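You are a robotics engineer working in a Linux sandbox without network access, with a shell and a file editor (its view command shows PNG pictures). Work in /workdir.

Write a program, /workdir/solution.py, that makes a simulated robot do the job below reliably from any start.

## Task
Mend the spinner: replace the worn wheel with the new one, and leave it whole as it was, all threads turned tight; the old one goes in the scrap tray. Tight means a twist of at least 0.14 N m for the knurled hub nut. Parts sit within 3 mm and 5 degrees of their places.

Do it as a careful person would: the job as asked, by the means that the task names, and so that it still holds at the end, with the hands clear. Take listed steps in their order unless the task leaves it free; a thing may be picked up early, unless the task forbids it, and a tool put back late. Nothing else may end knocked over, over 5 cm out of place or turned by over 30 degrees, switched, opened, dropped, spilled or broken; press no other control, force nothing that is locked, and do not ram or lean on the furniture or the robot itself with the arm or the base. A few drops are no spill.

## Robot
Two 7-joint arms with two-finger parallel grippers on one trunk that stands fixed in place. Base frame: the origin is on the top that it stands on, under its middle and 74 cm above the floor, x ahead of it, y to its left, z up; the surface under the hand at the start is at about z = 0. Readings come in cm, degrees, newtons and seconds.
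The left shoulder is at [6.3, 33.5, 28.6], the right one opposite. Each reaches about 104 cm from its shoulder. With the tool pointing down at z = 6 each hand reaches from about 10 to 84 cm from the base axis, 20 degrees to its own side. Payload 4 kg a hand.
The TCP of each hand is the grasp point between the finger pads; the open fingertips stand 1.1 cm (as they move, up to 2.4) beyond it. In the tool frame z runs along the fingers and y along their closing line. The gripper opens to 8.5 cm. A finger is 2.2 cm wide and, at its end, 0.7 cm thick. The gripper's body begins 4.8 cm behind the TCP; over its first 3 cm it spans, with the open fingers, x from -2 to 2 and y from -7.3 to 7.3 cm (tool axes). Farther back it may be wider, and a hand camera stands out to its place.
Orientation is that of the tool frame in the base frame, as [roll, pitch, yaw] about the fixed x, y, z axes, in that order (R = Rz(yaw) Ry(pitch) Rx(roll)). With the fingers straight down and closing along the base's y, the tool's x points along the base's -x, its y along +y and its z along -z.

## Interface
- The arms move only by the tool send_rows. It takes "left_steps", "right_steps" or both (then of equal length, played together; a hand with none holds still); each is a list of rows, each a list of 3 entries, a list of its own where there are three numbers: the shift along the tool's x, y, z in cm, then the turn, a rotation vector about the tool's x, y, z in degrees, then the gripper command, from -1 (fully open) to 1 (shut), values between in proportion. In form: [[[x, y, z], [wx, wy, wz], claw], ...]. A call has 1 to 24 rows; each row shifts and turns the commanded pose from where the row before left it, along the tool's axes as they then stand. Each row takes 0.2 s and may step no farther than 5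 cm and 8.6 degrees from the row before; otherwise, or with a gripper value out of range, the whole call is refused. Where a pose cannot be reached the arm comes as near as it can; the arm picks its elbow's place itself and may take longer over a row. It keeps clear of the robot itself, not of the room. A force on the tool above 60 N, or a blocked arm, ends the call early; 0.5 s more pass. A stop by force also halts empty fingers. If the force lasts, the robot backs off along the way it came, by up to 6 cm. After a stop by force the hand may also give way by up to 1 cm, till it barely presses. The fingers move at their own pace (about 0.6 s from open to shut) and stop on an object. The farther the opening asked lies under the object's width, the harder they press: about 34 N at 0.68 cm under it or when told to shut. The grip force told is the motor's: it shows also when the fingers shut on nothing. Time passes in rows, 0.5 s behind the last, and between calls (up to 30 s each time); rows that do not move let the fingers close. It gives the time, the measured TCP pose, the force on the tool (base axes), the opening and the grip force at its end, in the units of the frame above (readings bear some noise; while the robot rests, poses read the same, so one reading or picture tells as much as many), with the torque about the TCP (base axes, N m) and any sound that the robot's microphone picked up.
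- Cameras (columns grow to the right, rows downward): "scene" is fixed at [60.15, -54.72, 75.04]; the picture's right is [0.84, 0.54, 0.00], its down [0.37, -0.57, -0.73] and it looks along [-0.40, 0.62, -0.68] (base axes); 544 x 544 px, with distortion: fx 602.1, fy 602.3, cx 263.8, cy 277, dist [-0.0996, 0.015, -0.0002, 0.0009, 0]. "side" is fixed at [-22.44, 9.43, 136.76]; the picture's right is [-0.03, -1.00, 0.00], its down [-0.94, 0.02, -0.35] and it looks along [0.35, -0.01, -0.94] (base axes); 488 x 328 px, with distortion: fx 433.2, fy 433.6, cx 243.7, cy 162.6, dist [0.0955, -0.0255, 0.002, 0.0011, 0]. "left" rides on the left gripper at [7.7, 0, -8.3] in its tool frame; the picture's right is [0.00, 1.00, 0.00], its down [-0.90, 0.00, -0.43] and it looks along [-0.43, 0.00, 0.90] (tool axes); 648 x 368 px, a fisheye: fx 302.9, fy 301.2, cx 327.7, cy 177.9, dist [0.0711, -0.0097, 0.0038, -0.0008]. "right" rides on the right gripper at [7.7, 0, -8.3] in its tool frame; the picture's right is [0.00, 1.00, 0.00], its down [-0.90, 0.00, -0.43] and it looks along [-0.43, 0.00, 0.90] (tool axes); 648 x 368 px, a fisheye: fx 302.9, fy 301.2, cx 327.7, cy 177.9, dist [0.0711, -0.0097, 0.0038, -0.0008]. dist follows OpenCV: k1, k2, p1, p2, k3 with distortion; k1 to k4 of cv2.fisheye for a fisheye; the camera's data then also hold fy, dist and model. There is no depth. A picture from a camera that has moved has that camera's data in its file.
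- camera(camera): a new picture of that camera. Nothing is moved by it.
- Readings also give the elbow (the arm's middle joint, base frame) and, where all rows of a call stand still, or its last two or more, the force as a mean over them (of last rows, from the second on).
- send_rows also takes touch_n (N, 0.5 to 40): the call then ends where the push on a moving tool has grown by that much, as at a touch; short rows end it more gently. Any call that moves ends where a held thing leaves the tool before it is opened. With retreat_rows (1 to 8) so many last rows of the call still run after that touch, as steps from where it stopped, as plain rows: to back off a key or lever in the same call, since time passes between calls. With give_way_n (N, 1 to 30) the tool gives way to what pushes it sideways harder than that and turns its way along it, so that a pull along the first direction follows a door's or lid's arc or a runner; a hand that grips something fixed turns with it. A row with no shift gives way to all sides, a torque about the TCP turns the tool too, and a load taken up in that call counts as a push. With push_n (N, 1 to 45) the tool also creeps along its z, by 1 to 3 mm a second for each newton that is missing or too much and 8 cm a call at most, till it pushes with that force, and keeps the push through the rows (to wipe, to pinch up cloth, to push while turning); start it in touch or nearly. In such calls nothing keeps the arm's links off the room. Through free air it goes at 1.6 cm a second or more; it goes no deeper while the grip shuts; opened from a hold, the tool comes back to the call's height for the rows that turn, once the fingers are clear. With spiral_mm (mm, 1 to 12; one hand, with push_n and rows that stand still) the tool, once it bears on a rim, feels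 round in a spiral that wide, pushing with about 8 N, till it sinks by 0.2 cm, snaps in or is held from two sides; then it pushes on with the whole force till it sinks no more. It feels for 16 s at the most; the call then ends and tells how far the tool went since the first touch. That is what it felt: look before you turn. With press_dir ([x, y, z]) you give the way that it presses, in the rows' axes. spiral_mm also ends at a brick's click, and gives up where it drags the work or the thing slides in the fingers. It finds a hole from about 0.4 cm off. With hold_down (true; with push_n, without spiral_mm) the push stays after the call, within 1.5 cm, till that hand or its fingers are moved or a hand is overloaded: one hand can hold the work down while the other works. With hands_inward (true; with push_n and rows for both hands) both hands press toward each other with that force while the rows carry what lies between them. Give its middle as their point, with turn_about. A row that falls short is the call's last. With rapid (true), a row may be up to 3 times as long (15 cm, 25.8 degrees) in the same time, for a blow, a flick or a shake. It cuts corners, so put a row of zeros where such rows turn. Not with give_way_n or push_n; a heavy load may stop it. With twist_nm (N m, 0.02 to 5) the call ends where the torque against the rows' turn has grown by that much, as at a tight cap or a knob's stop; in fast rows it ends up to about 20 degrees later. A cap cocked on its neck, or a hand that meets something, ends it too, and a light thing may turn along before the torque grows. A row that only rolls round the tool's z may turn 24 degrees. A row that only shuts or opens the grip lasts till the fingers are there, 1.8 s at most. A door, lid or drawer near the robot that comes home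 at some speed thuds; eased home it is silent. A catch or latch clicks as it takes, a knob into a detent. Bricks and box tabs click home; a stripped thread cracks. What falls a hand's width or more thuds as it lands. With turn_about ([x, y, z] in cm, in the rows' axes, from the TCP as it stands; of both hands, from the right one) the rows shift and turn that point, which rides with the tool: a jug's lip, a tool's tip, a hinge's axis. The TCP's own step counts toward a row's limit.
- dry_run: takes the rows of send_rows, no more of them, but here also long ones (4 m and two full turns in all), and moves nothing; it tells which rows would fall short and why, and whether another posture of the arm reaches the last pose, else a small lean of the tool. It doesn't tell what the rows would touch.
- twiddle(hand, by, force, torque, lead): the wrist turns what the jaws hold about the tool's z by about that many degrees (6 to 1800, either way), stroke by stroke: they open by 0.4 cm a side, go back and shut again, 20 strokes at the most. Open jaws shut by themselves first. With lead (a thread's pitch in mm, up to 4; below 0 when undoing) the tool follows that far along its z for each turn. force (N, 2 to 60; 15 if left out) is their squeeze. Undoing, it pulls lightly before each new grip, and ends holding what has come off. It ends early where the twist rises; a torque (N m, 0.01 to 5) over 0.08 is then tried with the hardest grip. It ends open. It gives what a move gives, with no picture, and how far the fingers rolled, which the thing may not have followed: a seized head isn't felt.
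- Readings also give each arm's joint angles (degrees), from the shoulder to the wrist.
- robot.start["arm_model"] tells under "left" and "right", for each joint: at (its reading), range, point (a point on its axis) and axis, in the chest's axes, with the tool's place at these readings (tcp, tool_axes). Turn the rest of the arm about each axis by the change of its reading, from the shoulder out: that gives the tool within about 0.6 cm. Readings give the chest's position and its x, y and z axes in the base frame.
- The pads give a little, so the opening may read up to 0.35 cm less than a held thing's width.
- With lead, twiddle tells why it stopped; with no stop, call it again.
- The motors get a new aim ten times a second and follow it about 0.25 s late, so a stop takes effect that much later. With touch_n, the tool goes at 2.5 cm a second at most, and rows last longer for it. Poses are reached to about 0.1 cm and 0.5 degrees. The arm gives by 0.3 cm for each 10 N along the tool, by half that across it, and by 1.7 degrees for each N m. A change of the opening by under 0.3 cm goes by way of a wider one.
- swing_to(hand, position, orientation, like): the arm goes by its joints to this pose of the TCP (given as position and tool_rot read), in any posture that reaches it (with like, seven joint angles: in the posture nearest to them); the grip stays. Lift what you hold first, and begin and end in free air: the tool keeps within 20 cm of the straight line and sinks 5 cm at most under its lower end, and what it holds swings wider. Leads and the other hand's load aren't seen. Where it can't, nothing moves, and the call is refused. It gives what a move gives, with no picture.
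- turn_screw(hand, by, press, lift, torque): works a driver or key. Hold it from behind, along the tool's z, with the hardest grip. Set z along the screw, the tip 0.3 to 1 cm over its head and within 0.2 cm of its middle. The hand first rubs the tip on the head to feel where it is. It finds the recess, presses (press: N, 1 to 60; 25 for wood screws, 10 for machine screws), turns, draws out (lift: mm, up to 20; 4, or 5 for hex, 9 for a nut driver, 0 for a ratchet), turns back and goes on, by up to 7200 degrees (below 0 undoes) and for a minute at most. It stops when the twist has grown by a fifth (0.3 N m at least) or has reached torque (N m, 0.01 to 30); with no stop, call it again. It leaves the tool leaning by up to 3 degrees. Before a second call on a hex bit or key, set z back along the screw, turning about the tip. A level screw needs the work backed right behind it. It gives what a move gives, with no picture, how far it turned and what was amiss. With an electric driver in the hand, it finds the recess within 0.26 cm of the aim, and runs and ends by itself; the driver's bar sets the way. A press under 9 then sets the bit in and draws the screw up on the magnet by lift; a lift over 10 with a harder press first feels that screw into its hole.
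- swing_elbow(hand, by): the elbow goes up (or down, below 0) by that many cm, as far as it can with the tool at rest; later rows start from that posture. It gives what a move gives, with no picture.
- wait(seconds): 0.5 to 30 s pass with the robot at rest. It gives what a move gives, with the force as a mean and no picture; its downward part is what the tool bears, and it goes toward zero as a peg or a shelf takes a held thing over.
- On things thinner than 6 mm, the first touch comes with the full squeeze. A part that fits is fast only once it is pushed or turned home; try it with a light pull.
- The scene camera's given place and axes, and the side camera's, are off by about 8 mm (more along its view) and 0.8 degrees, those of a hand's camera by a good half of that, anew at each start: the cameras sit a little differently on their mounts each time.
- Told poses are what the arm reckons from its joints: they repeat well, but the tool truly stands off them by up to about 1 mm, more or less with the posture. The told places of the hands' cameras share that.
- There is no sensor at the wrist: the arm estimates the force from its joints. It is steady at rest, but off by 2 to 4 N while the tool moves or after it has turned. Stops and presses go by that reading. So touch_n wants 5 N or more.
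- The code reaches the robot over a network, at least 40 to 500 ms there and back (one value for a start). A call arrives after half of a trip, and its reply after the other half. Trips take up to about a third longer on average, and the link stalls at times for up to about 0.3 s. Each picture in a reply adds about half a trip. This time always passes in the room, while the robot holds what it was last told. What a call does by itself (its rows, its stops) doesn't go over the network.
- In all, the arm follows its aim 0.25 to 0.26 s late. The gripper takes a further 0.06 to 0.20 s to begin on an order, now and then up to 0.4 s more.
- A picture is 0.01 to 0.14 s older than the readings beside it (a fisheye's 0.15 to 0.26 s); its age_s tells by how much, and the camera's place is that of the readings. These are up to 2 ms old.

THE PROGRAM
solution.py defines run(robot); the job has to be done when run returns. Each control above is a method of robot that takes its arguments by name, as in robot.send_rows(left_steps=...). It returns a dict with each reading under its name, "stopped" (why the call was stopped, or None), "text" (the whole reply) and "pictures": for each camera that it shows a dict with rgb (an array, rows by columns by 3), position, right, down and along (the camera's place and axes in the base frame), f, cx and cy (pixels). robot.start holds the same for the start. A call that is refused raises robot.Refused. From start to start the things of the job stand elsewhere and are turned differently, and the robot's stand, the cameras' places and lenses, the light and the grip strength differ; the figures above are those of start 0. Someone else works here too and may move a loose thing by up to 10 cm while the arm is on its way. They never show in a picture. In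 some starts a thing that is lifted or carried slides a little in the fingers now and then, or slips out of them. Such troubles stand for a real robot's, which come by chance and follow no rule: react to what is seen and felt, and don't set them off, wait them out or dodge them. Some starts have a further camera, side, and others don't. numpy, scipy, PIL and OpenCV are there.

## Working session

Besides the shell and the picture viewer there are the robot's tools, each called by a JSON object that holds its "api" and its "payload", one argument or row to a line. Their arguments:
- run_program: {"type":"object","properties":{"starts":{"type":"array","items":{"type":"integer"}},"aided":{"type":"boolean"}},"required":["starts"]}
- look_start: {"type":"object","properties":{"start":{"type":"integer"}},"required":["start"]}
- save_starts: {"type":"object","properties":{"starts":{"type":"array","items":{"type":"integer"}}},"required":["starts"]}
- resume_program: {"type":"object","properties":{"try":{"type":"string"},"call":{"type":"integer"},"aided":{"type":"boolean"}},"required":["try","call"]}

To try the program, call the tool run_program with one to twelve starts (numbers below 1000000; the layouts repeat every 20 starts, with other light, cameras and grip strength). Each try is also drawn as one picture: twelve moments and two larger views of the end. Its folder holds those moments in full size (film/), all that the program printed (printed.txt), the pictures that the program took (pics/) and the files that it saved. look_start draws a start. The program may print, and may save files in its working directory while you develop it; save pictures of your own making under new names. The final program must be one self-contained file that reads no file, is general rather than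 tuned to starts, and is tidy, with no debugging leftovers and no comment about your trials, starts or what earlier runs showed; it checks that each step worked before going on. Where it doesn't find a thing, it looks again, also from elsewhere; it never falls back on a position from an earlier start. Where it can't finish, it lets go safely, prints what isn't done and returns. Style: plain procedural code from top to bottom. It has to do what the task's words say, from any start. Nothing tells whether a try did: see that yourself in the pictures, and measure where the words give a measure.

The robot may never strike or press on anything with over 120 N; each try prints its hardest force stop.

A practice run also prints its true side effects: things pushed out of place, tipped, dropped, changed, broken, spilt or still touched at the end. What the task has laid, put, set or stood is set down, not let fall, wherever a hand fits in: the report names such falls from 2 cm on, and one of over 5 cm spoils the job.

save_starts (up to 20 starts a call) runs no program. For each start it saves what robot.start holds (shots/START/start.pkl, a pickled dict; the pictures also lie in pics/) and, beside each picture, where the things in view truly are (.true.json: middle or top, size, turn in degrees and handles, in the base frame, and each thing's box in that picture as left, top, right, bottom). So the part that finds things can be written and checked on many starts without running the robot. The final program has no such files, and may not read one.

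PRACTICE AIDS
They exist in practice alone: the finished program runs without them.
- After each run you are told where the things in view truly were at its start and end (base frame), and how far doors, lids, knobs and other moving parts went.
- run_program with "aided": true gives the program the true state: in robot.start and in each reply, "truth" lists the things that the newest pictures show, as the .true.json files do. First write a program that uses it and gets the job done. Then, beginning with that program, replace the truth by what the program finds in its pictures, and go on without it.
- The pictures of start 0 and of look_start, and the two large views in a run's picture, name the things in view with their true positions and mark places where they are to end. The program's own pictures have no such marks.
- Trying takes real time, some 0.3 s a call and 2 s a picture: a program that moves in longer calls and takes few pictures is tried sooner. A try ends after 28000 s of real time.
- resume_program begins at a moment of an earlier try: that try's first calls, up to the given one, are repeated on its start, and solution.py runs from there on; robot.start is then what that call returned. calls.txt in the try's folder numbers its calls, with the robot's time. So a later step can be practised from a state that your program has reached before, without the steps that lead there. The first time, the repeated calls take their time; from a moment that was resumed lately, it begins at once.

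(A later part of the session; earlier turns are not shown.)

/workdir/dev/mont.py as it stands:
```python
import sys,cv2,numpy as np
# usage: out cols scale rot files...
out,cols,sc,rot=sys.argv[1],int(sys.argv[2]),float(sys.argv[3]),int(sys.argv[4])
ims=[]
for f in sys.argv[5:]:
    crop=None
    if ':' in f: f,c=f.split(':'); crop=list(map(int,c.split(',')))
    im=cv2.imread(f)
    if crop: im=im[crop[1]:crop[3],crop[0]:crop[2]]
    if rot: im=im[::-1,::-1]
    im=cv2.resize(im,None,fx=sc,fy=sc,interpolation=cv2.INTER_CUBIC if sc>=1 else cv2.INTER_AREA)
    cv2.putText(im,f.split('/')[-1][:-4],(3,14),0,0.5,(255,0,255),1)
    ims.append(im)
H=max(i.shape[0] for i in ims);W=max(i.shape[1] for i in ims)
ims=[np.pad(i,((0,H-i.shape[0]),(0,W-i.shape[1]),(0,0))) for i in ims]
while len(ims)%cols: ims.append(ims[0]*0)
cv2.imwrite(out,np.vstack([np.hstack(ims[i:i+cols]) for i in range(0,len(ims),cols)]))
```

{"api": "run_program", "payload": {
  "starts": [1,3,4,5,7,8,9,11,14,16,18,19],
  "aided": true
}}

```text
start 1: the program ran to its end; ended at 27 s after 16 calls; force stops 0; side effects: none; picture: runs/010_start1/film.png
truly, at the start (base frame, cm): new wheel middle [10.3, 12.6, 1.0], turned 4.0 degrees; hub cap middle [22.0, -3.0, 8.0], turned -90.0 degrees; worn wheel middle [22.0, -3.0, 5.8], turned -90.0 degrees; scrap tray top [27.0, -30.0, 0.4], turned -90.0 degrees; leaflet middle [55.0, -2.7, 13.3], turned -86.0 degrees; scrap tray middle [27.0, -30.0, 1.3], turned -90.0 degrees
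truly, at the end (base frame, cm): new wheel middle [10.3, 12.6, 1.0], turned 4.0 degrees; hub cap middle [22.0, -3.0, 8.0], turned -90.0 degrees; worn wheel middle [22.0, -3.0, 5.8], turned -90.0 degrees; scrap tray top [27.0, -30.0, 0.4], turned -90.0 degrees; scrap tray middle [27.0, -30.0, 1.3], turned -90.0 degrees; leaflet middle [55.0, -2.7, 13.3], turned -86.0 degrees
6.0 [31.97, 42.98, 52.0] [77.8, -18.7, 65.5, 69.9, 19.2, 116.8, 175.5] [4.21, 45.79, 68.59]
10.9 [35.46, 0.02, 38.25] [29.9, 33.6, -17.1, 53.1, -8.7, 112.2, 132.1] [26.31, -21.99, 63.7]
a 14.0 [22.0, -7.02, 21.94] [-179.9, -0.3, 89.7] F [-1.0, 7.0, -1.5] Tz 0.11 w 8.5  
[48.1, 23.4, -18.0, 122.0, 12.5, 36.2, 75.5]
[87.0, 24.0, 33.1, 123.4, -21.1, 38.2, -69.6]
shut 26.5 [22.02, -2.97, 14.06] [-179.9, 0.1, -42.0] F [-1.6, 10.8, -2.3] Tz 0.01 w 0.0  
31.3

start 3: the program ran to its end; ended at 25 s after 16 calls; force stops 0; side effects: none; picture: runs/010_start3/film.png
truly, at the start (base frame, cm): new wheel middle [28.5, 22.3, 1.0], turned -83.0 degrees; hub cap middle [22.0, 2.0, 8.0], turned -90.0 degrees; worn wheel middle [22.0, 2.0, 5.8], turned -90.0 degrees; scrap tray top [27.0, -25.0, 0.4], turned -90.0 degrees; leaflet middle [49.4, -3.2, 13.3], turned -105.0 degrees; scrap tray middle [27.0, -25.0, 1.3], turned -90.0 degrees
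truly, at the end (base frame, cm): new wheel middle [28.5, 22.3, 1.0], turned -83.0 degrees; hub cap middle [22.0, 2.0, 8.0], turned -90.0 degrees; worn wheel middle [22.0, 2.0, 5.8], turned -90.0 degrees; scrap tray top [27.0, -25.0, 0.4], turned -90.0 degrees; leaflet middle [49.4, -3.2, 13.3], turned -105.0 degrees; scrap tray middle [27.0, -25.0, 1.3], turned -90.0 degrees
5.3 [32.0, 43.01, 51.95] [77.8, -18.8, 65.6, 69.9, 19.1, 116.7, 175.4] [4.11, 45.89, 68.59]
7.2 [35.48, 0.07, 38.22] [29.6, 33.6, -17.8, 53.2, -8.5, 112.0, 132.1] [26.41, -22.1, 63.7]
a 10.9 [21.98, -2.05, 22.0] [-180.0, -0.1, 89.6] F [-2.5, -2.0, 3.6] Tz -0.09 w 8.52  
[54.7, 27.1, -14.6, 114.5, 10.9, 39.3, 74.0]
[91.3, 28.9, 36.0, 115.9, -25.0, 42.5, -70.3]
shut 24.9 [21.99, 2.02, 14.06] [-180.0, 0.2, -41.9] F [-2.2, -2.5, 5.0] Tz -0.11 w 0.0  
26.1

start 4: the program ran to its end; ended at 23 s after 16 calls; force stops 0; side effects: none; picture: runs/010_start4/film.png
truly, at the start (base frame, cm): new wheel middle [29.6, 29.5, 1.0], turned -128.0 degrees; hub cap middle [27.0, 7.0, 8.0], turned -90.0 degrees; worn wheel middle [27.0, 7.0, 5.8], turned -90.0 degrees; scrap tray top [32.0, -20.0, 0.4], turned -90.0 degrees; leaflet middle [56.0, 18.5, 13.3], turned -84.0 degrees; scrap tray middle [32.0, -20.0, 1.3], turned -90.0 degrees
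truly, at the end (base frame, cm): new wheel middle [29.6, 29.5, 1.0], turned -128.0 degrees; hub cap middle [27.0, 7.0, 8.0], turned -90.0 degrees; worn wheel middle [27.0, 7.0, 5.8], turned -90.0 degrees; scrap tray top [32.0, -20.0, 0.4], turned -90.0 degrees; scrap tray middle [32.0, -20.0, 1.3], turned -90.0 degrees; leaflet middle [56.0, 18.5, 13.3], turned -84.0 degrees
4.4 [32.02, 42.96, 51.97] [-14.3, -1.6, 6.5, 68.6, 0.3, 113.1, -159.1] [4.8, 33.31, 70.6]
6.2 [35.47, 0.02, 38.21] [29.1, 33.7, -18.5, 53.3, -8.4, 111.9, 131.8] [26.5, -22.2, 63.71]
a 9.6 [27.02, 2.96, 21.95] [179.8, 0.1, 89.8] F [-2.8, -2.1, -2.8] Tz -0.32 w 8.51  
[50.8, 34.1, -16.8, 101.1, 12.7, 46.8, 76.7]
[83.8, 35.2, 32.5, 102.7, -24.3, 49.2, -69.8]
shut 23.3 [27.03, 6.98, 14.07] [-179.8, 0.1, -42.1] F [-3.6, -3.3, -4.6] Tz -0.26 w 0.0  
27.6

start 5: the program ran to its end; ended at 24 s after 16 calls; force stops 0; side effects: none; picture: runs/010_start5/film.png
truly, at the start (base frame, cm): new wheel middle [15.0, 12.4, 1.0], turned -134.0 degrees; hub cap middle [27.0, 12.0, 8.0], turned -90.0 degrees; worn wheel middle [27.0, 12.0, 5.8], turned -90.0 degrees; scrap tray top [32.0, -15.0, 0.4], turned -90.0 degrees; leaflet middle [54.2, 21.1, 13.3], turned -93.0 degrees; scrap tray middle [32.0, -15.0, 1.3], turned -90.0 degrees
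truly, at the end (base frame, cm): new wheel middle [15.0, 12.4, 1.0], turned -134.0 degrees; hub cap middle [27.0, 12.0, 8.0], turned -90.0 degrees; worn wheel middle [27.0, 12.0, 5.8], turned -90.0 degrees; scrap tray top [32.0, -15.0, 0.4], turned -90.0 degrees; leaflet middle [54.2, 21.1, 13.3], turned -93.0 degrees; scrap tray middle [32.0, -15.0, 1.3], turned -90.0 degrees
7.3 [32.0, 42.94, 52.04] [77.6, -18.6, 65.4, 69.9, 19.1, 116.7, 175.4] [4.11, 45.72, 68.69]
8.9 [35.46, -0.02, 38.25] [30.9, 33.2, -14.8, 53.4, -9.8, 112.2, 133.2] [25.92, -21.69, 63.9]
a 12.0 [27.07, 8.04, 21.96] [-180.0, 0.1, 89.7] F [3.1, -2.0, 1.6] Tz 0.02 w 8.53  
[58.0, 37.8, -11.1, 92.6, 8.8, 50.1, 77.9]
[87.3, 40.7, 36.4, 93.7, -28.4, 54.9, -71.0]
shut 24.0 [26.92, 11.99, 13.98] [179.8, 0.1, -41.9] F [3.1, -1.7, 0.5] Tz -0.03 w 0.0  
32.7

start 7: the program ran to its end; ended at 26 s after 16 calls; force stops 0; side effects: none; picture: runs/010_start7/film.png
truly, at the start (base frame, cm): new wheel middle [26.6, -0.6, 1.0], turned -144.0 degrees; hub cap middle [27.0, 12.0, 8.0], turned -90.0 degrees; worn wheel middle [27.0, 12.0, 5.8], turned -90.0 degrees; scrap tray top [32.0, -15.0, 0.4], turned -90.0 degrees; scrap tray middle [32.0, -15.0, 1.3], turned -90.0 degrees; leaflet middle [53.9, 12.3, 13.3], turned -103.0 degrees
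truly, at the end (base frame, cm): new wheel middle [26.6, -0.6, 1.0], turned -144.0 degrees; hub cap middle [27.0, 12.0, 8.0], turned -90.0 degrees; worn wheel middle [27.0, 12.0, 5.8], turned -90.0 degrees; scrap tray top [32.0, -15.0, 0.4], turned -90.0 degrees; leaflet middle [53.9, 12.3, 13.3], turned -103.0 degrees; scrap tray middle [32.0, -15.0, 1.3], turned -90.0 degrees
5.8 [31.98, 43.01, 52.0] [77.3, -18.8, 64.9, 70.1, 19.2, 116.5, 175.3] [3.99, 45.9, 68.62]
7.7 [35.42, -0.01, 38.2] [29.1, 33.7, -18.9, 53.2, -8.0, 112.0, 131.5] [26.5, -22.19, 63.69]
a 11.2 [27.05, 8.04, 21.96] [179.7, -0.2, 89.9] F [0.4, -1.6, -2.1] Tz -0.36 w 8.51  
[56.1, 38.3, -14.1, 92.1, 11.3, 51.0, 76.0]
[85.9, 40.1, 33.9, 93.7, -26.2, 54.2, -72.7]
shut 25.5 [26.94, 12.0, 14.02] [179.9, 0.1, -41.8] F [-0.5, 1.7, -0.1] Tz -0.4 w 0.0  
32.9

start 8: the program ran to its end; ended at 36 s after 16 calls; force stops 0; side effects: none; picture: runs/010_start8/film.png
truly, at the start (base frame, cm): new wheel middle [16.8, -14.9, 1.0], turned 62.0 degrees; hub cap middle [17.0, -3.0, 8.0], turned -90.0 degrees; worn wheel middle [17.0, -3.0, 5.8], turned -90.0 degrees; scrap tray top [22.0, -30.0, 0.4], turned -90.0 degrees; leaflet middle [46.0, 4.0, 13.3], turned -96.0 degrees; scrap tray middle [22.0, -30.0, 1.3], turned -90.0 degrees
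truly, at the end (base frame, cm): new wheel middle [16.8, -14.9, 1.0], turned 62.0 degrees; hub cap middle [17.0, -3.0, 8.0], turned -90.0 degrees; worn wheel middle [17.0, -3.0, 5.8], turned -90.0 degrees; scrap tray top [22.0, -30.0, 0.4], turned -90.0 degrees; leaflet middle [46.0, 4.0, 13.3], turned -96.0 degrees; scrap tray middle [22.0, -30.0, 1.3], turned -90.0 degrees
5.5 [31.96, 43.01, 51.98] [77.7, -18.9, 65.3, 70.0, 19.1, 116.7, 175.2] [4.12, 45.98, 68.61]
20.2 [35.51, 0.02, 38.25] [29.0, 33.7, -19.1, 53.2, -8.0, 112.0, 131.4] [26.49, -22.29, 63.7]
a 23.3 [16.94, -7.04, 22.01] [-180.0, -0.4, 90.1] F [-1.1, 0.8, -1.5] Tz 0.39 w 8.51  
[54.2, 21.8, -19.6, 125.5, 12.7, 34.7, 67.2]
[93.1, 21.5, 29.8, 127.0, -18.1, 35.6, -80.2]
shut 35.9 [16.99, -3.07, 13.96] [-179.9, 0.0, -42.0] F [-0.7, 2.6, -2.7] Tz 0.22 w 0.0  
27.9

start 9: the program ran to its end; ended at 22 s after 16 calls; force stops 0; side effects: none; picture: runs/010_start9/film.png
truly, at the start (base frame, cm): new wheel middle [11.1, 21.4, 1.0], turned 59.0 degrees; hub cap middle [17.0, 7.0, 8.0], turned -90.0 degrees; worn wheel middle [17.0, 7.0, 5.8], turned -90.0 degrees; scrap tray top [22.0, -20.0, 0.4], turned -90.0 degrees; leaflet middle [45.3, 18.9, 13.3], turned -79.0 degrees; scrap tray middle [22.0, -20.0, 1.3], turned -90.0 degrees
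truly, at the end (base frame, cm): new wheel middle [11.1, 21.4, 1.0], turned 59.0 degrees; hub cap middle [17.0, 7.0, 8.0], turned -90.0 degrees; worn wheel middle [17.0, 7.0, 5.8], turned -90.0 degrees; scrap tray top [22.0, -20.0, 0.4], turned -90.0 degrees; leaflet middle [45.3, 18.9, 13.3], turned -79.0 degrees; scrap tray middle [22.0, -20.0, 1.3], turned -90.0 degrees
3.7 [31.97, 43.0, 52.05] [-11.9, -1.8, 9.0, 68.6, 0.3, 113.1, -158.9] [4.71, 33.31, 70.61]
5.3 [35.46, -0.03, 38.24] [29.7, 33.5, -17.5, 53.3, -8.6, 112.0, 132.0] [26.29, -22.12, 63.81]
a 8.5 [16.98, 3.09, 21.97] [-179.9, 0.0, 89.8] F [-0.2, -1.9, 1.5] Tz 0.2 w 8.52  {'head pan, tilt': [8.3, 59.7]}
[68.2, 29.5, -8.8, 109.0, 6.7, 41.7, 69.5]
[102.8, 33.3, 41.0, 110.4, -29.7, 47.0, -75.9]
shut 21.6 [17.01, 7.03, 13.98] [180.0, -0.2, -41.8] F [-0.2, -2.9, 1.5] Tz 0.09 w 0.0  {'head pan, tilt': [8.3, 59.7]}
32.6

start 11: the program ran to its end; ended at 25 s after 16 calls; force stops 0; side effects: none; picture: runs/010_start11/film.png
truly, at the start (base frame, cm): new wheel middle [15.7, 16.6, 1.0], turned -105.0 degrees; hub cap middle [17.0, 2.0, 8.0], turned -90.0 degrees; worn wheel middle [17.0, 2.0, 5.8], turned -90.0 degrees; scrap tray top [22.0, -25.0, 0.4], turned -90.0 degrees; leaflet middle [41.7, 4.3, 13.3], turned -89.0 degrees; scrap tray middle [22.0, -25.0, 1.3], turned -90.0 degrees
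truly, at the end (base frame, cm): new wheel middle [15.7, 16.6, 1.0], turned -105.0 degrees; hub cap middle [17.0, 2.0, 8.0], turned -90.0 degrees; worn wheel middle [17.0, 2.0, 5.8], turned -90.0 degrees; scrap tray top [22.0, -25.0, 0.4], turned -90.0 degrees; leaflet middle [41.7, 4.3, 13.3], turned -89.0 degrees; scrap tray middle [22.0, -25.0, 1.3], turned -90.0 degrees
6.2 [31.98, 43.04, 51.98] [77.6, -18.8, 65.4, 70.0, 19.2, 116.6, 175.3] [4.12, 45.89, 68.6]
8.7 [35.45, 0.01, 38.22] [29.5, 33.8, -17.8, 53.1, -8.7, 112.2, 131.9] [26.5, -22.11, 63.71]
a 11.9 [17.08, -1.94, 21.89] [179.5, -0.2, 89.7] F [0.5, -2.9, -4.2] Tz -0.09 w 8.52  
[62.3, 25.3, -13.6, 117.5, 9.7, 38.0, 67.8]
[99.5, 27.3, 36.9, 119.0, -25.0, 41.1, -76.4]
shut 24.8 [17.0, 1.95, 14.01] [179.9, 0.0, -41.9] F [-0.7, -2.0, -7.3] Tz -0.25 w 0.0  
26.2

start 14: the program ran to its end; ended at 27 s after 16 calls; force stops 0; side effects: none; picture: runs/010_start14/film.png
truly, at the start (base frame, cm): new wheel middle [13.3, 23.9, 1.0], turned 47.0 degrees; hub cap middle [22.0, 2.0, 8.0], turned -90.0 degrees; worn wheel middle [22.0, 2.0, 5.8], turned -90.0 degrees; scrap tray top [27.0, -25.0, 0.4], turned -90.0 degrees; leaflet middle [48.5, 7.6, 13.3], turned -98.0 degrees; scrap tray middle [27.0, -25.0, 1.3], turned -90.0 degrees
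truly, at the end (base frame, cm): new wheel middle [13.3, 23.9, 1.0], turned 47.0 degrees; hub cap middle [22.0, 2.0, 8.0], turned -90.0 degrees; worn wheel middle [22.0, 2.0, 5.8], turned -90.0 degrees; scrap tray top [27.0, -25.0, 0.4], turned -90.0 degrees; leaflet middle [48.5, 7.6, 13.3], turned -98.0 degrees; scrap tray middle [27.0, -25.0, 1.3], turned -90.0 degrees
6.8 [32.0, 43.01, 51.96] [78.1, -18.8, 65.6, 70.0, 19.4, 116.7, 175.3] [4.19, 45.9, 68.62]
10.2 [35.51, 0.04, 38.21] [29.6, 33.5, -17.7, 53.3, -8.6, 111.9, 131.8] [26.38, -22.09, 63.8]
a 13.5 [21.95, -2.07, 22.02] [179.9, -0.2, 90.0] F [1.0, 2.9, 2.6] Tz -0.14 w 8.51  
[54.6, 27.2, -14.7, 114.3, 10.9, 39.8, 74.1]
[90.1, 28.7, 34.3, 115.7, -23.9, 42.4, -71.2]
shut 27.1 [21.98, 2.06, 14.02] [-179.9, 0.0, -41.9] F [1.5, 4.3, 4.9] Tz -0.1 w 0.0  
34.2

start 16: the program ran to its end; ended at 28 s after 16 calls; force stops 0; side effects: none; picture: runs/010_start16/film.png
truly, at the start (base frame, cm): new wheel middle [3.4, 12.9, 1.0], turned -20.0 degrees; hub cap middle [27.0, 7.0, 8.0], turned -90.0 degrees; worn wheel middle [27.0, 7.0, 5.8], turned -90.0 degrees; scrap tray top [32.0, -20.0, 0.4], turned -90.0 degrees; leaflet middle [57.0, -4.2, 13.3], turned -86.0 degrees; scrap tray middle [32.0, -20.0, 1.3], turned -90.0 degrees
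truly, at the end (base frame, cm): new wheel middle [3.4, 12.9, 1.0], turned -20.0 degrees; hub cap middle [27.0, 7.0, 8.0], turned -90.0 degrees; worn wheel middle [27.0, 7.0, 5.8], turned -90.0 degrees; scrap tray top [32.0, -20.0, 0.4], turned -90.0 degrees; scrap tray middle [32.0, -20.0, 1.3], turned -90.0 degrees; leaflet middle [57.0, -4.2, 13.3], turned -86.0 degrees
6.7 [32.03, 43.03, 52.02] [78.0, -18.7, 65.9, 69.7, 19.0, 116.8, 175.5] [4.23, 45.8, 68.58]
9.0 [35.47, 0.04, 38.21] [29.7, 33.5, -17.3, 53.3, -8.9, 111.9, 132.2] [26.33, -22.02, 63.81]
a 12.6 [27.01, 2.99, 22.0] [180.0, 0.1, 89.9] F [0.0, -2.1, 1.7] Tz 0.09 w 8.5  
[51.3, 33.8, -16.1, 101.9, 12.8, 45.7, 75.9]
[84.2, 35.4, 33.1, 102.8, -24.7, 49.2, -69.8]
shut 28.0 [26.99, 7.06, 13.97] [-179.9, -0.1, -42.0] F [-0.9, -2.0, 2.0] Tz 0.04 w 0.0  
34.2

start 18: the program ran to its end; ended at 24 s after 16 calls; force stops 0; side effects: none; picture: runs/010_start18/film.png
truly, at the start (base frame, cm): new wheel middle [20.6, 32.2, 1.0], turned -35.0 degrees; hub cap middle [27.0, 17.0, 8.0], turned -90.0 degrees; worn wheel middle [27.0, 17.0, 5.8], turned -90.0 degrees; scrap tray top [32.0, -10.0, 0.4], turned -90.0 degrees; scrap tray middle [32.0, -10.0, 1.3], turned -90.0 degrees; leaflet middle [58.3, 24.8, 13.3], turned -91.0 degrees
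truly, at the end (base frame, cm): new wheel middle [20.6, 32.2, 1.0], turned -35.0 degrees; hub cap middle [27.0, 17.0, 8.0], turned -90.0 degrees; worn wheel middle [27.0, 17.0, 5.8], turned -90.0 degrees; scrap tray top [32.0, -10.0, 0.4], turned -90.0 degrees; scrap tray middle [32.0, -10.0, 1.3], turned -90.0 degrees; leaflet middle [58.3, 24.8, 13.3], turned -91.0 degrees
3.9 [32.02, 42.97, 52.03] [-16.3, -1.6, 4.7, 68.5, 0.1, 113.0, -159.0] [4.7, 33.2, 70.6]
5.8 [35.49, 0.01, 38.23] [29.6, 33.5, -17.7, 53.3, -8.6, 111.9, 132.0] [26.32, -22.1, 63.8]
a 9.3 [26.96, 12.93, 22.01] [-179.8, -0.1, 89.9] F [-2.4, 2.1, -0.8] Tz -0.08 w 8.52  
[60.4, 42.9, -12.0, 82.3, 10.2, 55.4, 75.2]
[86.5, 45.2, 34.4, 83.5, -27.6, 59.5, -76.1]
shut 23.6 [26.96, 17.03, 14.01] [-179.8, 0.0, -41.8] F [-2.1, 2.6, -1.9] Tz -0.23 w 0.0  
26.9

start 19: the program ran to its end; ended at 28 s after 16 calls; force stops 0; side effects: none; picture: runs/010_start19/film.png
truly, at the start (base frame, cm): new wheel middle [32.2, 23.3, 1.0], turned 136.0 degrees; hub cap middle [22.0, 2.0, 8.0], turned -90.0 degrees; worn wheel middle [22.0, 2.0, 5.8], turned -90.0 degrees; scrap tray top [27.0, -25.0, 0.4], turned -90.0 degrees; leaflet middle [49.9, 7.8, 13.3], turned -89.0 degrees; scrap tray middle [27.0, -25.0, 1.3], turned -90.0 degrees
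truly, at the end (base frame, cm): new wheel middle [32.2, 23.3, 1.0], turned 136.0 degrees; hub cap middle [22.0, 2.0, 8.0], turned -90.0 degrees; worn wheel middle [22.0, 2.0, 5.8], turned -90.0 degrees; scrap tray top [27.0, -25.0, 0.4], turned -90.0 degrees; leaflet middle [49.9, 7.8, 13.3], turned -89.0 degrees; scrap tray middle [27.0, -25.0, 1.3], turned -90.0 degrees
6.6 [32.0, 42.99, 52.0] [77.9, -18.8, 65.6, 69.9, 19.1, 116.7, 175.4] [4.19, 45.92, 68.59]
8.7 [35.47, -0.01, 38.27] [29.7, 33.4, -17.3, 53.4, -8.8, 111.9, 132.0] [26.28, -22.1, 63.79]
a 12.5 [21.98, -2.04, 21.98] [-180.0, 0.0, 90.0] F [3.2, 0.1, 0.3] Tz 0.23 w 8.52  
[54.4, 27.2, -14.7, 114.3, 10.5, 39.6, 74.4]
[90.3, 28.9, 34.5, 115.5, -23.9, 42.6, -71.3]
shut 28.3 [22.03, 2.06, 14.01] [-179.9, 0.1, -42.0] F [1.7, -0.8, 0.5] Tz 0.29 w 0.0  
27.5
```

```bash
cd /workdir; ls runs
```

```text
002_start0
003_start0
004_start0
005_start0
006_start0
007_start0
008_start0
009_start0
010_start1
010_start11
010_start14
010_start16
010_start18
010_start19
010_start3
010_start4
010_start5
010_start7
010_start8
010_start9
```

```bash
cd /workdir; ls runs/010_start1/pics | grep right.png | tr '\n' ' '; F=""; for s in 1 3 4 5 7 8 9 11 14 16 18 19; do F="$F $(ls runs/010_start$s/pics/*right.png | sed -n 2p)"; done; python3 dev/mont.py pics/a.png 3 0.9 1 $F
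```

```text
000_right.png 005_right.png 008_right.png 010_right.png 012_right.png 015_right.png 017_right.png 
```

View /workdir/pics/a.png

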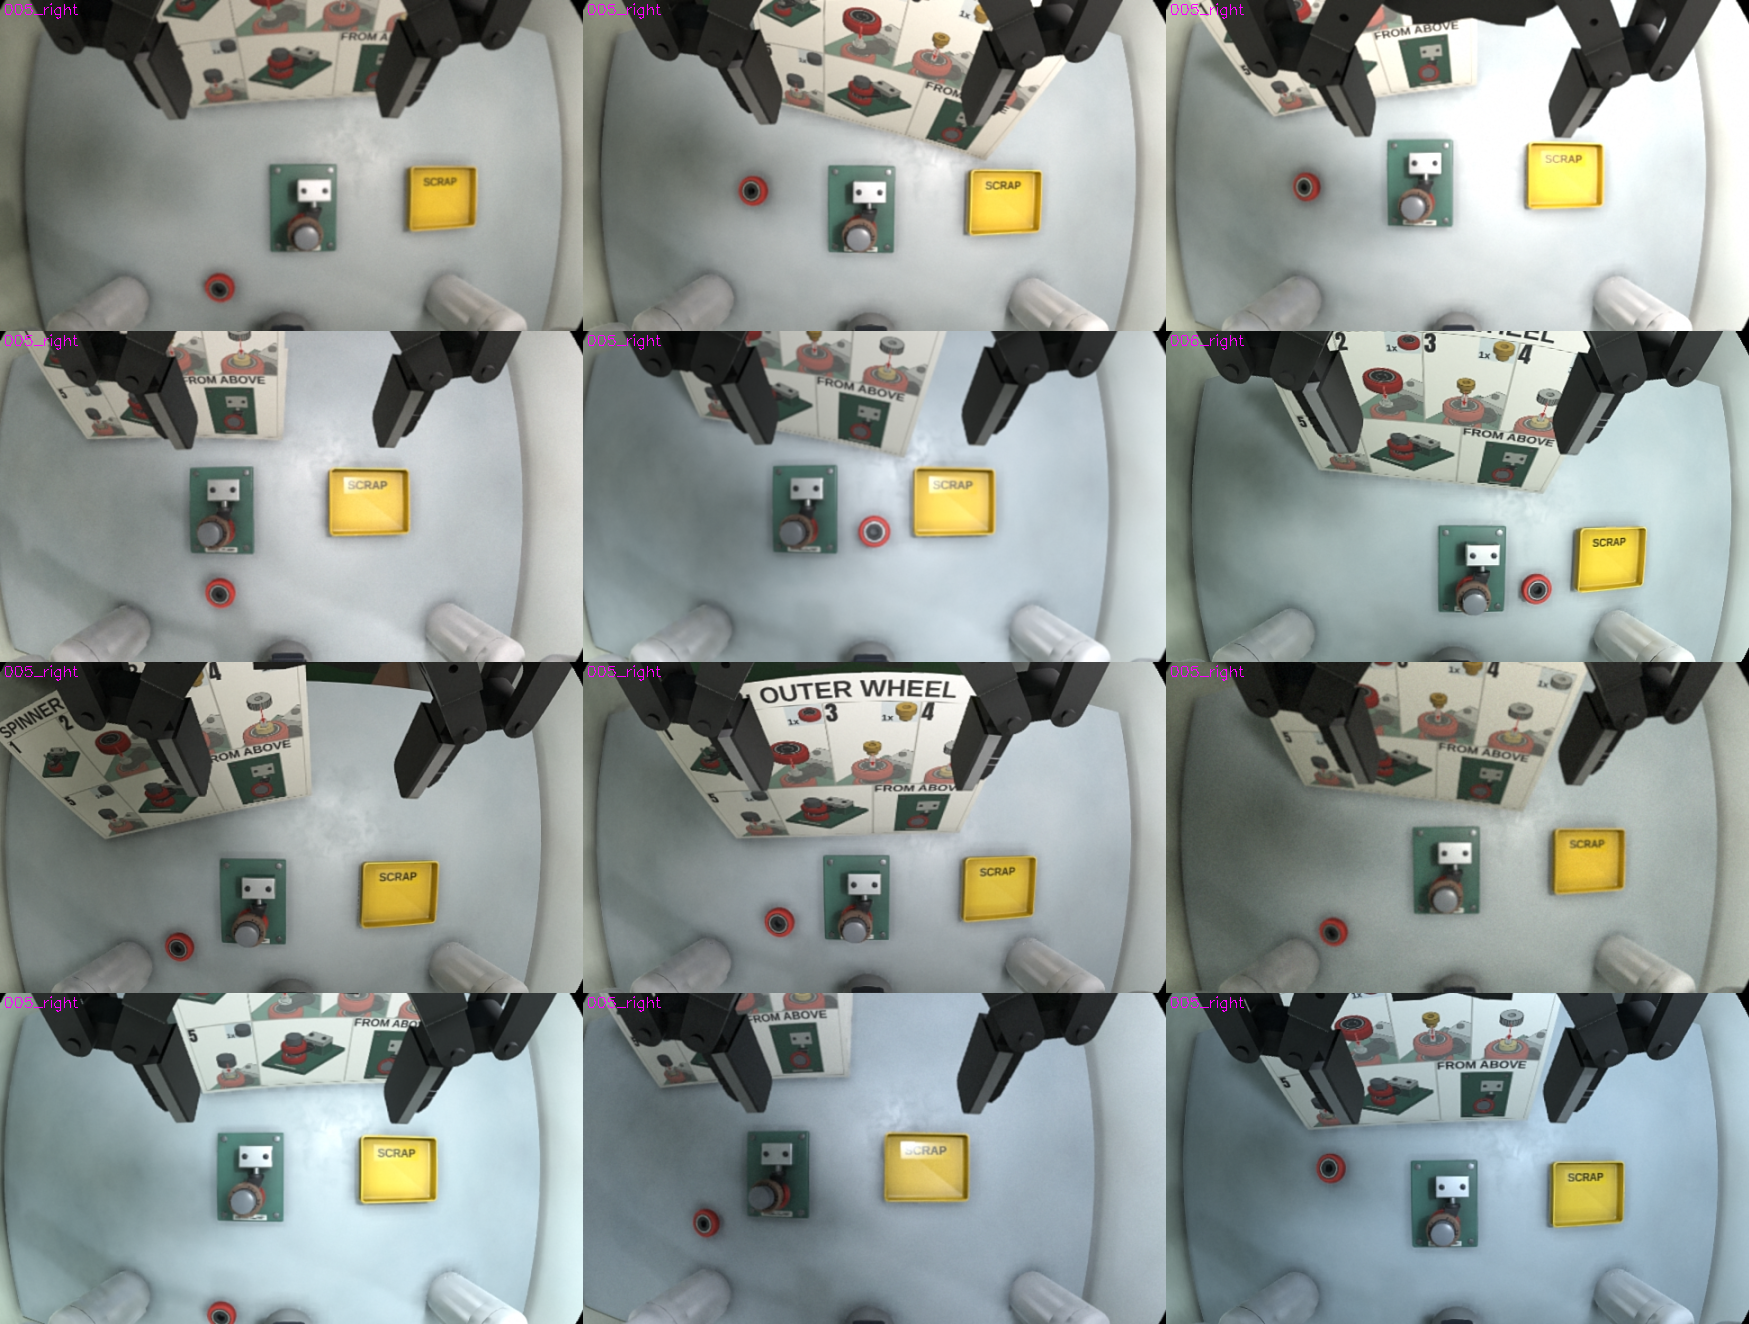

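```bash
cd /workdir; F=""; for s in 1 3 4 5 7 8 9 11 14 16 18 19; do for k in 5 7; do F="$F $(ls runs/010_start$s/pics/*right.png | sed -n ${k}p):238,90,418,300"; done; done; python3 dev/mont.py pics/a.png 8 1.3 1 $F; python3 - <<'E'
import pickle,numpy as np
from scipy.spatial.transform import Rotation as Rot
for s in (1,3,4,9,11):
  for n in ('over0','cap2'):
    d=pickle.load(open(f'runs/010_start{s}/{n}.pkl','rb'));p=d['pic'];l=d['last']
    R=Rot.from_euler('xyz',l['right_tool_rot'],degrees=True)
    print(s,R.inv().apply(p['position']-l['right_position']).round(2),R.inv().apply(p['along']).round(4),p['f'],p['fy'],p['cx'],p['cy'],p['dist'],p['age_s'])
E
```

```text
1 [ 7.65  0.04 -8.23] [-4.308e-01  1.000e-04  9.025e-01] 302.9 301.2 327.7 177.9 [ 0.0711 -0.0097  0.0038 -0.0008] 0.218
1 [ 7.73  0.06 -8.31] [-0.43   -0.0017  0.9028] 302.9 301.2 327.7 177.9 [ 0.0711 -0.0097  0.0038 -0.0008] 0.228
3 [ 7.72  0.04 -8.26] [-0.4291 -0.0013  0.9033] 302.9 301.2 327.7 177.9 [ 0.0711 -0.0097  0.0038 -0.0008] 0.22
3 [ 7.73  0.05 -8.29] [-0.4293 -0.0021  0.9032] 302.9 301.2 327.7 177.9 [ 0.0711 -0.0097  0.0038 -0.0008] 0.238
4 [ 7.83  0.03 -8.25] [-0.4307  0.0043  0.9025] 302.9 301.2 327.7 177.9 [ 0.0711 -0.0097  0.0038 -0.0008] 0.196
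4 [ 7.82  0.07 -8.22] [-0.4288  0.0023  0.9035] 302.9 301.2 327.7 177.9 [ 0.0711 -0.0097  0.0038 -0.0008] 0.186
9 [ 7.74  0.   -8.26] [-0.4304  0.0017  0.9027] 302.9 301.2 327.7 177.9 [ 0.0711 -0.0097  0.0038 -0.0008] 0.17
9 [ 7.73 -0.01 -8.33] [-0.4302  0.0031  0.9028] 302.9 301.2 327.7 177.9 [ 0.0711 -0.0097  0.0038 -0.0008] 0.171
11 [ 7.74 -0.01 -8.27] [-4.304e-01  1.000e-04  9.026e-01] 302.9 301.2 327.7 177.9 [ 0.0711 -0.0097  0.0038 -0.0008] 0.19
11 [ 7.74  0.02 -8.33] [-0.4289 -0.0019  0.9033] 302.9 301.2 327.7 177.9 [ 0.0711 -0.0097  0.0038 -0.0008] 0.193
```

View /workdir/pics/a.png

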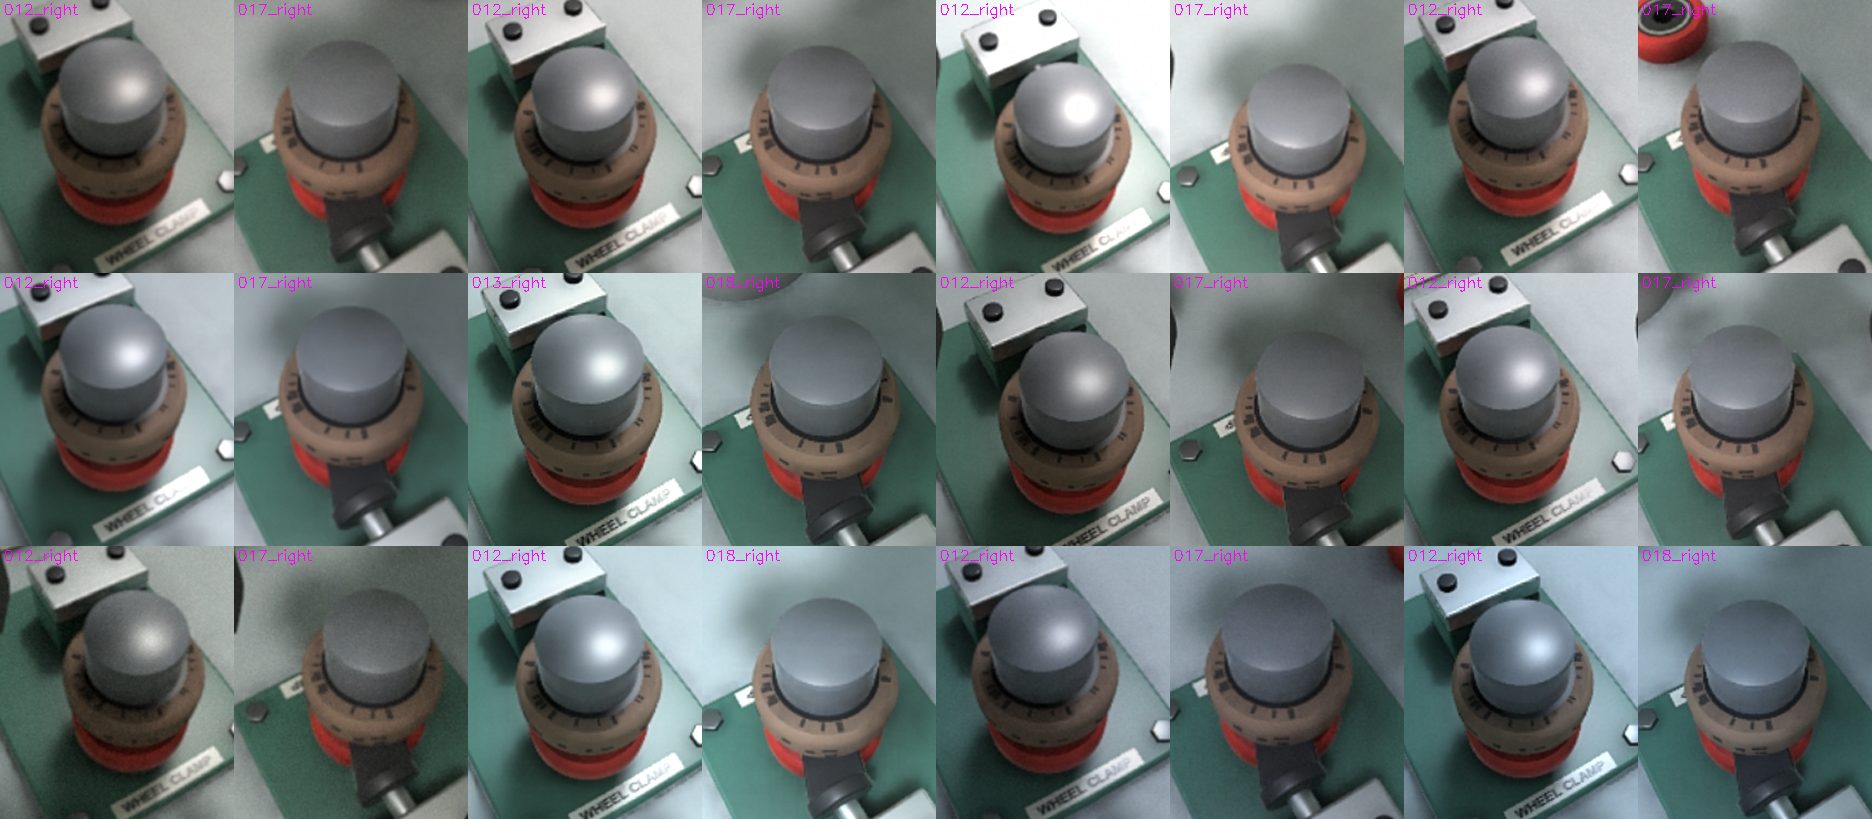

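```bash
mkdir -p /workdir/src; cd /workdir; cat > dev/vis0.py <<'E'
import numpy as np, cv2
from types import SimpleNamespace
from scipy.spatial.transform import Rotation
from scipy.optimize import least_squares
UP=np.array([0.,0,1])
def make_view(pic, mount=np.zeros(6)):
    told=np.array([pic['right'],pic['down'],pic['along']],float)
    rgb=np.asarray(pic['rgb'],np.float32)
    soft=np.log(cv2.GaussianBlur(rgb,(0,0),1.0)+25)
    slope=[cv2.Sobel(soft,cv2.CV_32F,1-k,k,ksize=3)/8 for k in (0,1)]
    return SimpleNamespace(pic=pic,told=told,rgb=rgb,slope=slope,eye=np.asarray(pic['position'],float)+mount[:3]@told,axes=Rotation.from_rotvec(mount[3:],degrees=True).as_matrix()@told)
def project(view,P):
    pic=view.pic;q=(P-view.eye)@view.axes.T
    r=np.hypot(q[...,0],q[...,1])+1e-9;th=np.arctan2(r,q[...,2])
    s=th*np.polyval([*pic['dist'][::-1],1],th*th)/r
    return np.stack([pic['cx']+pic['f']*s*q[...,0],pic['cy']+pic['fy']*s*q[...,1]],-1).astype(np.float32)
def sample(im,px): return cv2.remap(im,px,None,cv2.INTER_LINEAR)
def outline(shape,eye,axis=UP):
    u=np.cross(axis,eye+[1e-3,2e-3,0]);u/=np.linalg.norm(u);v=np.cross(axis,u)
    P=[];T=[]
    for r,h in shape['circles']:
        a=np.linspace(0,2*np.pi,int(16+16*r),endpoint=False)[:,None]
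        P.append(r*(np.cos(a)*u+np.sin(a)*v)+h*axis);T.append(np.cos(a)*v-np.sin(a)*u)
    P=np.vstack(P);T=np.vstack(T)
    ray=eye-P;ray/=np.linalg.norm(ray,axis=1,keepdims=True)
    Q=P[:,None]+ray[:,None]*np.geomspace(0.08,5,24)[:,None]
    hh=Q@axis;rr=np.hypot(Q@u,Q@v);hid=np.zeros(len(P),bool)
    for r,lo,hi in shape['solids']: hid|=((rr<r-.01)&(hh>lo+.01)&(hh<hi-.01)).any(1)
    return P[~hid],T[~hid]
def scores(view,shape,places,axis=UP):
    mid=places.mean(0)
    P,T=outline(shape,view.eye-mid,axis)
    t=project(view,mid+P+.05*T)-project(view,mid+P-.05*T);t/=np.linalg.norm(t,axis=1,keepdims=True)+1e-9
    px=project(view,places[:,None]+P)
    gx,gy=(sample(s,px) for s in view.slope)
    tx,ty=t[:,:1],t[:,1:]
    across=np.sqrt(((gx*ty-gy*tx)**2).mean(-1));along=np.sqrt(((gx*tx+gy*ty)**2).mean(-1))
    return (np.maximum(across-1.5*along,0)/(across+0.03)).mean(1)
def fit(view,shape,guess,span,depth=0,axis=UP):
    best=np.array(guess,float)
    pixel=np.linalg.norm(best-view.eye)/view.pic['f']
    step=1.5*pixel
    for k in range(3):
        ray=(view.eye-best)/np.linalg.norm(view.eye-best)
        g=np.arange(-round(span/step),round(span/step)+1)*step
        d=np.arange(-round(depth/step/5),round(depth/step/5)+1)*step*5
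        X=np.stack(np.meshgrid(g,g,d),-1).reshape(-1,3)@np.array([[1,0,0],[0,1,0],ray])+best
        s=np.concatenate([scores(view,shape,X[i::len(X)//20000+1],axis) for i in range(len(X)//20000+1)])
        X=np.concatenate([X[i::len(X)//20000+1] for i in range(len(X)//20000+1)])
        best=X[s.argmax()];span=step*1.3;depth=min(depth,6.5*step);step/=3
    return best,s.max()
def draw(view,shape,p,im,sc=1,axis=UP,col=(255,0,255),off=(0,0)):
    for x,y in project(view,p+outline(shape,view.eye-p,axis)[0]): cv2.circle(im,(int((x-off[0]+.5)*sc),int((y-off[1]+.5)*sc)),1,col,-1)
def calibrate(obs,z):
    def res(x):
        out=[x[:3]/.35,x[3:6]/.35];c=np.array([x[6],x[7],z])
        Rm=Rotation.from_rotvec(x[3:6],degrees=True).as_matrix()
        for v,p in obs:
            seen=v.axes@(p-v.eye);q=Rm@(v.told@(c-v.pic['position'])-x[:3])
            d=np.linalg.norm(seen);ray=seen/d;e=q-seen
            out+= [(e-ray*(e@ray))/.03,[e@ray/(0.001*d*d)]]
        return np.concatenate(out)
    r=least_squares(res,np.r_[np.zeros(6),obs[0][1][:2]],loss='soft_l1',f_scale=2)
    return r.x,r.fun[6:].reshape(-1,4)
E
cat > /tmp/t.py <<'E'
import sys,pickle,time;sys.path.insert(0,'dev')
from vis0 import *
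np.set_printoptions(precision=2,suppress=True,linewidth=200)
CAP=dict(circles=[(1.8,2.24),(1.8,0)],solids=[(1.8,0,2.24)])
tiles=[]
for s in (1,3,4,5,7,8,9,11,14,16,18,19):
    obs=[];sc=[];t=time.time()
    for k in range(5):
        d=pickle.load(open(f'runs/010_start{s}/cap{k}.pkl','rb'))
        c=np.array([x for x in d['truth'] if x['name']=='hub cap'][0]['centre']);c[2]=6.87
        v=make_view(d['pic']);p,q=fit(v,CAP,c,1.8,1.0);obs.append((v,p));sc.append(q)
        if s in(4,9,14):
            x,y=project(v,p+UP).astype(int)-60;im=cv2.resize(d['pic']['rgb'][y:y+120,x:x+120],None,fx=3,fy=3,interpolation=cv2.INTER_CUBIC);draw(v,CAP,p,im,3,off=(x,y));tiles.append(im)
    x,r=calibrate(obs,6.87)
    print(s,np.array(sc),x[:6],'axle err',x[6:]-c[:2],'res',np.linalg.norm(r[:,:3],axis=1)*.03,r[:,3],round(time.time()-t,1))
cv2.imwrite('pics/a.png',np.vstack([np.hstack(tiles[i*5:i*5+5]) for i in range(3)])[...,::-1])
E
python3 /tmp/t.py
```

```text
1 [0.6  0.38 0.58 0.55 0.51] [-0.26 -0.16 -0.26  0.25 -0.24  0.23] axle err [-0.01  0.04] res [0.02 0.06 0.04 0.04 0.01] [-0.68 -0.98 -0.85 -0.49 -0.72] 1.2
3 [0.59 0.4  0.61 0.56 0.54] [ 0.03  0.01 -0.64  0.25 -0.12 -0.18] axle err [-0.08  0.08] res [0.01 0.01 0.01 0.01 0.  ] [-0.91 -0.88 -0.98 -0.67 -0.16] 1.1
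4 [0.61 0.35 0.58 0.53 0.53] [ 0.33  0.64 -1.18  0.33 -0.3  -0.02] axle err [0.02 0.12] res [0.02 0.03 0.04 0.02 0.02] [-0.97  1.21 -0.55 -0.48  0.15] 1.0
5 [0.59 0.45 0.58 0.56 0.59] [-0.1  -0.3  -0.79  0.18  0.19 -0.35] axle err [-0.11 -0.02] res [0.02 0.08 0.04 0.03 0.04] [-0.91 -1.14 -0.96 -0.88 -0.93] 1.0
7 [0.58 0.39 0.61 0.52 0.53] [-0.03 -0.36 -0.11  0.17 -0.03  0.01] axle err [ 0.06 -0.02] res [0.01 0.05 0.03 0.01 0.02] [-1.27 -1.66 -1.5  -1.06 -1.05] 1.1
8 [0.63 0.39 0.64 0.54 0.53] [ 0.12  0.11  0.29  0.24 -0.21 -0.04] axle err [-0.05  0.06] res [0.01 0.07 0.03 0.01 0.02] [-1.02 -1.18 -1.24 -1.21 -0.76] 1.1
9 [0.63 0.41 0.63 0.55 0.5 ] [ 0.65  0.46 -0.2   0.57 -0.37 -0.05] axle err [-0.04  0.08] res [0.01 0.03 0.03 0.03 0.03] [-0.94 -1.4  -1.06 -0.81 -0.99] 1.1
11 [0.62 0.41 0.62 0.57 0.5 ] [-0.4   0.06 -0.7   0.68  0.08 -0.34] axle err [-0.1   0.02] res [0.02 0.03 0.03 0.04 0.03] [-0.95 -1.4  -0.9  -1.02 -0.75] 1.0
14 [0.56 0.37 0.57 0.52 0.5 ] [ 0.64 -0.06 -0.4   0.22 -0.38  0.  ] axle err [ 0.01 -0.04] res [0.01 0.05 0.01 0.05 0.02] [-0.81 -2.27 -1.74 -1.16 -1.24] 1.4
16 [0.62 0.41 0.6  0.55 0.55] [ 0.16  0.25 -0.2   0.43 -0.08  0.16] axle err [-0.02  0.02] res [0.01 0.03 0.02 0.04 0.02] [-0.98 -1.81 -0.88 -1.01 -0.59] 1.0
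18 [0.61 0.42 0.6  0.57 0.55] [-0.3  -0.07  0.03  0.34  0.11 -0.02] axle err [-0.03  0.05] res [0.02 0.05 0.02 0.01 0.01] [-0.73 -1.72 -1.37 -0.99 -0.93] 1.0
19 [0.62 0.4  0.61 0.55 0.56] [-0.04  0.28 -0.47  0.26 -0.25 -0.43] axle err [-0.06 -0.01] res [0.01 0.05 0.02 0.03 0.01] [-1.27 -1.36 -1.67 -1.15 -1.16] 0.9
```

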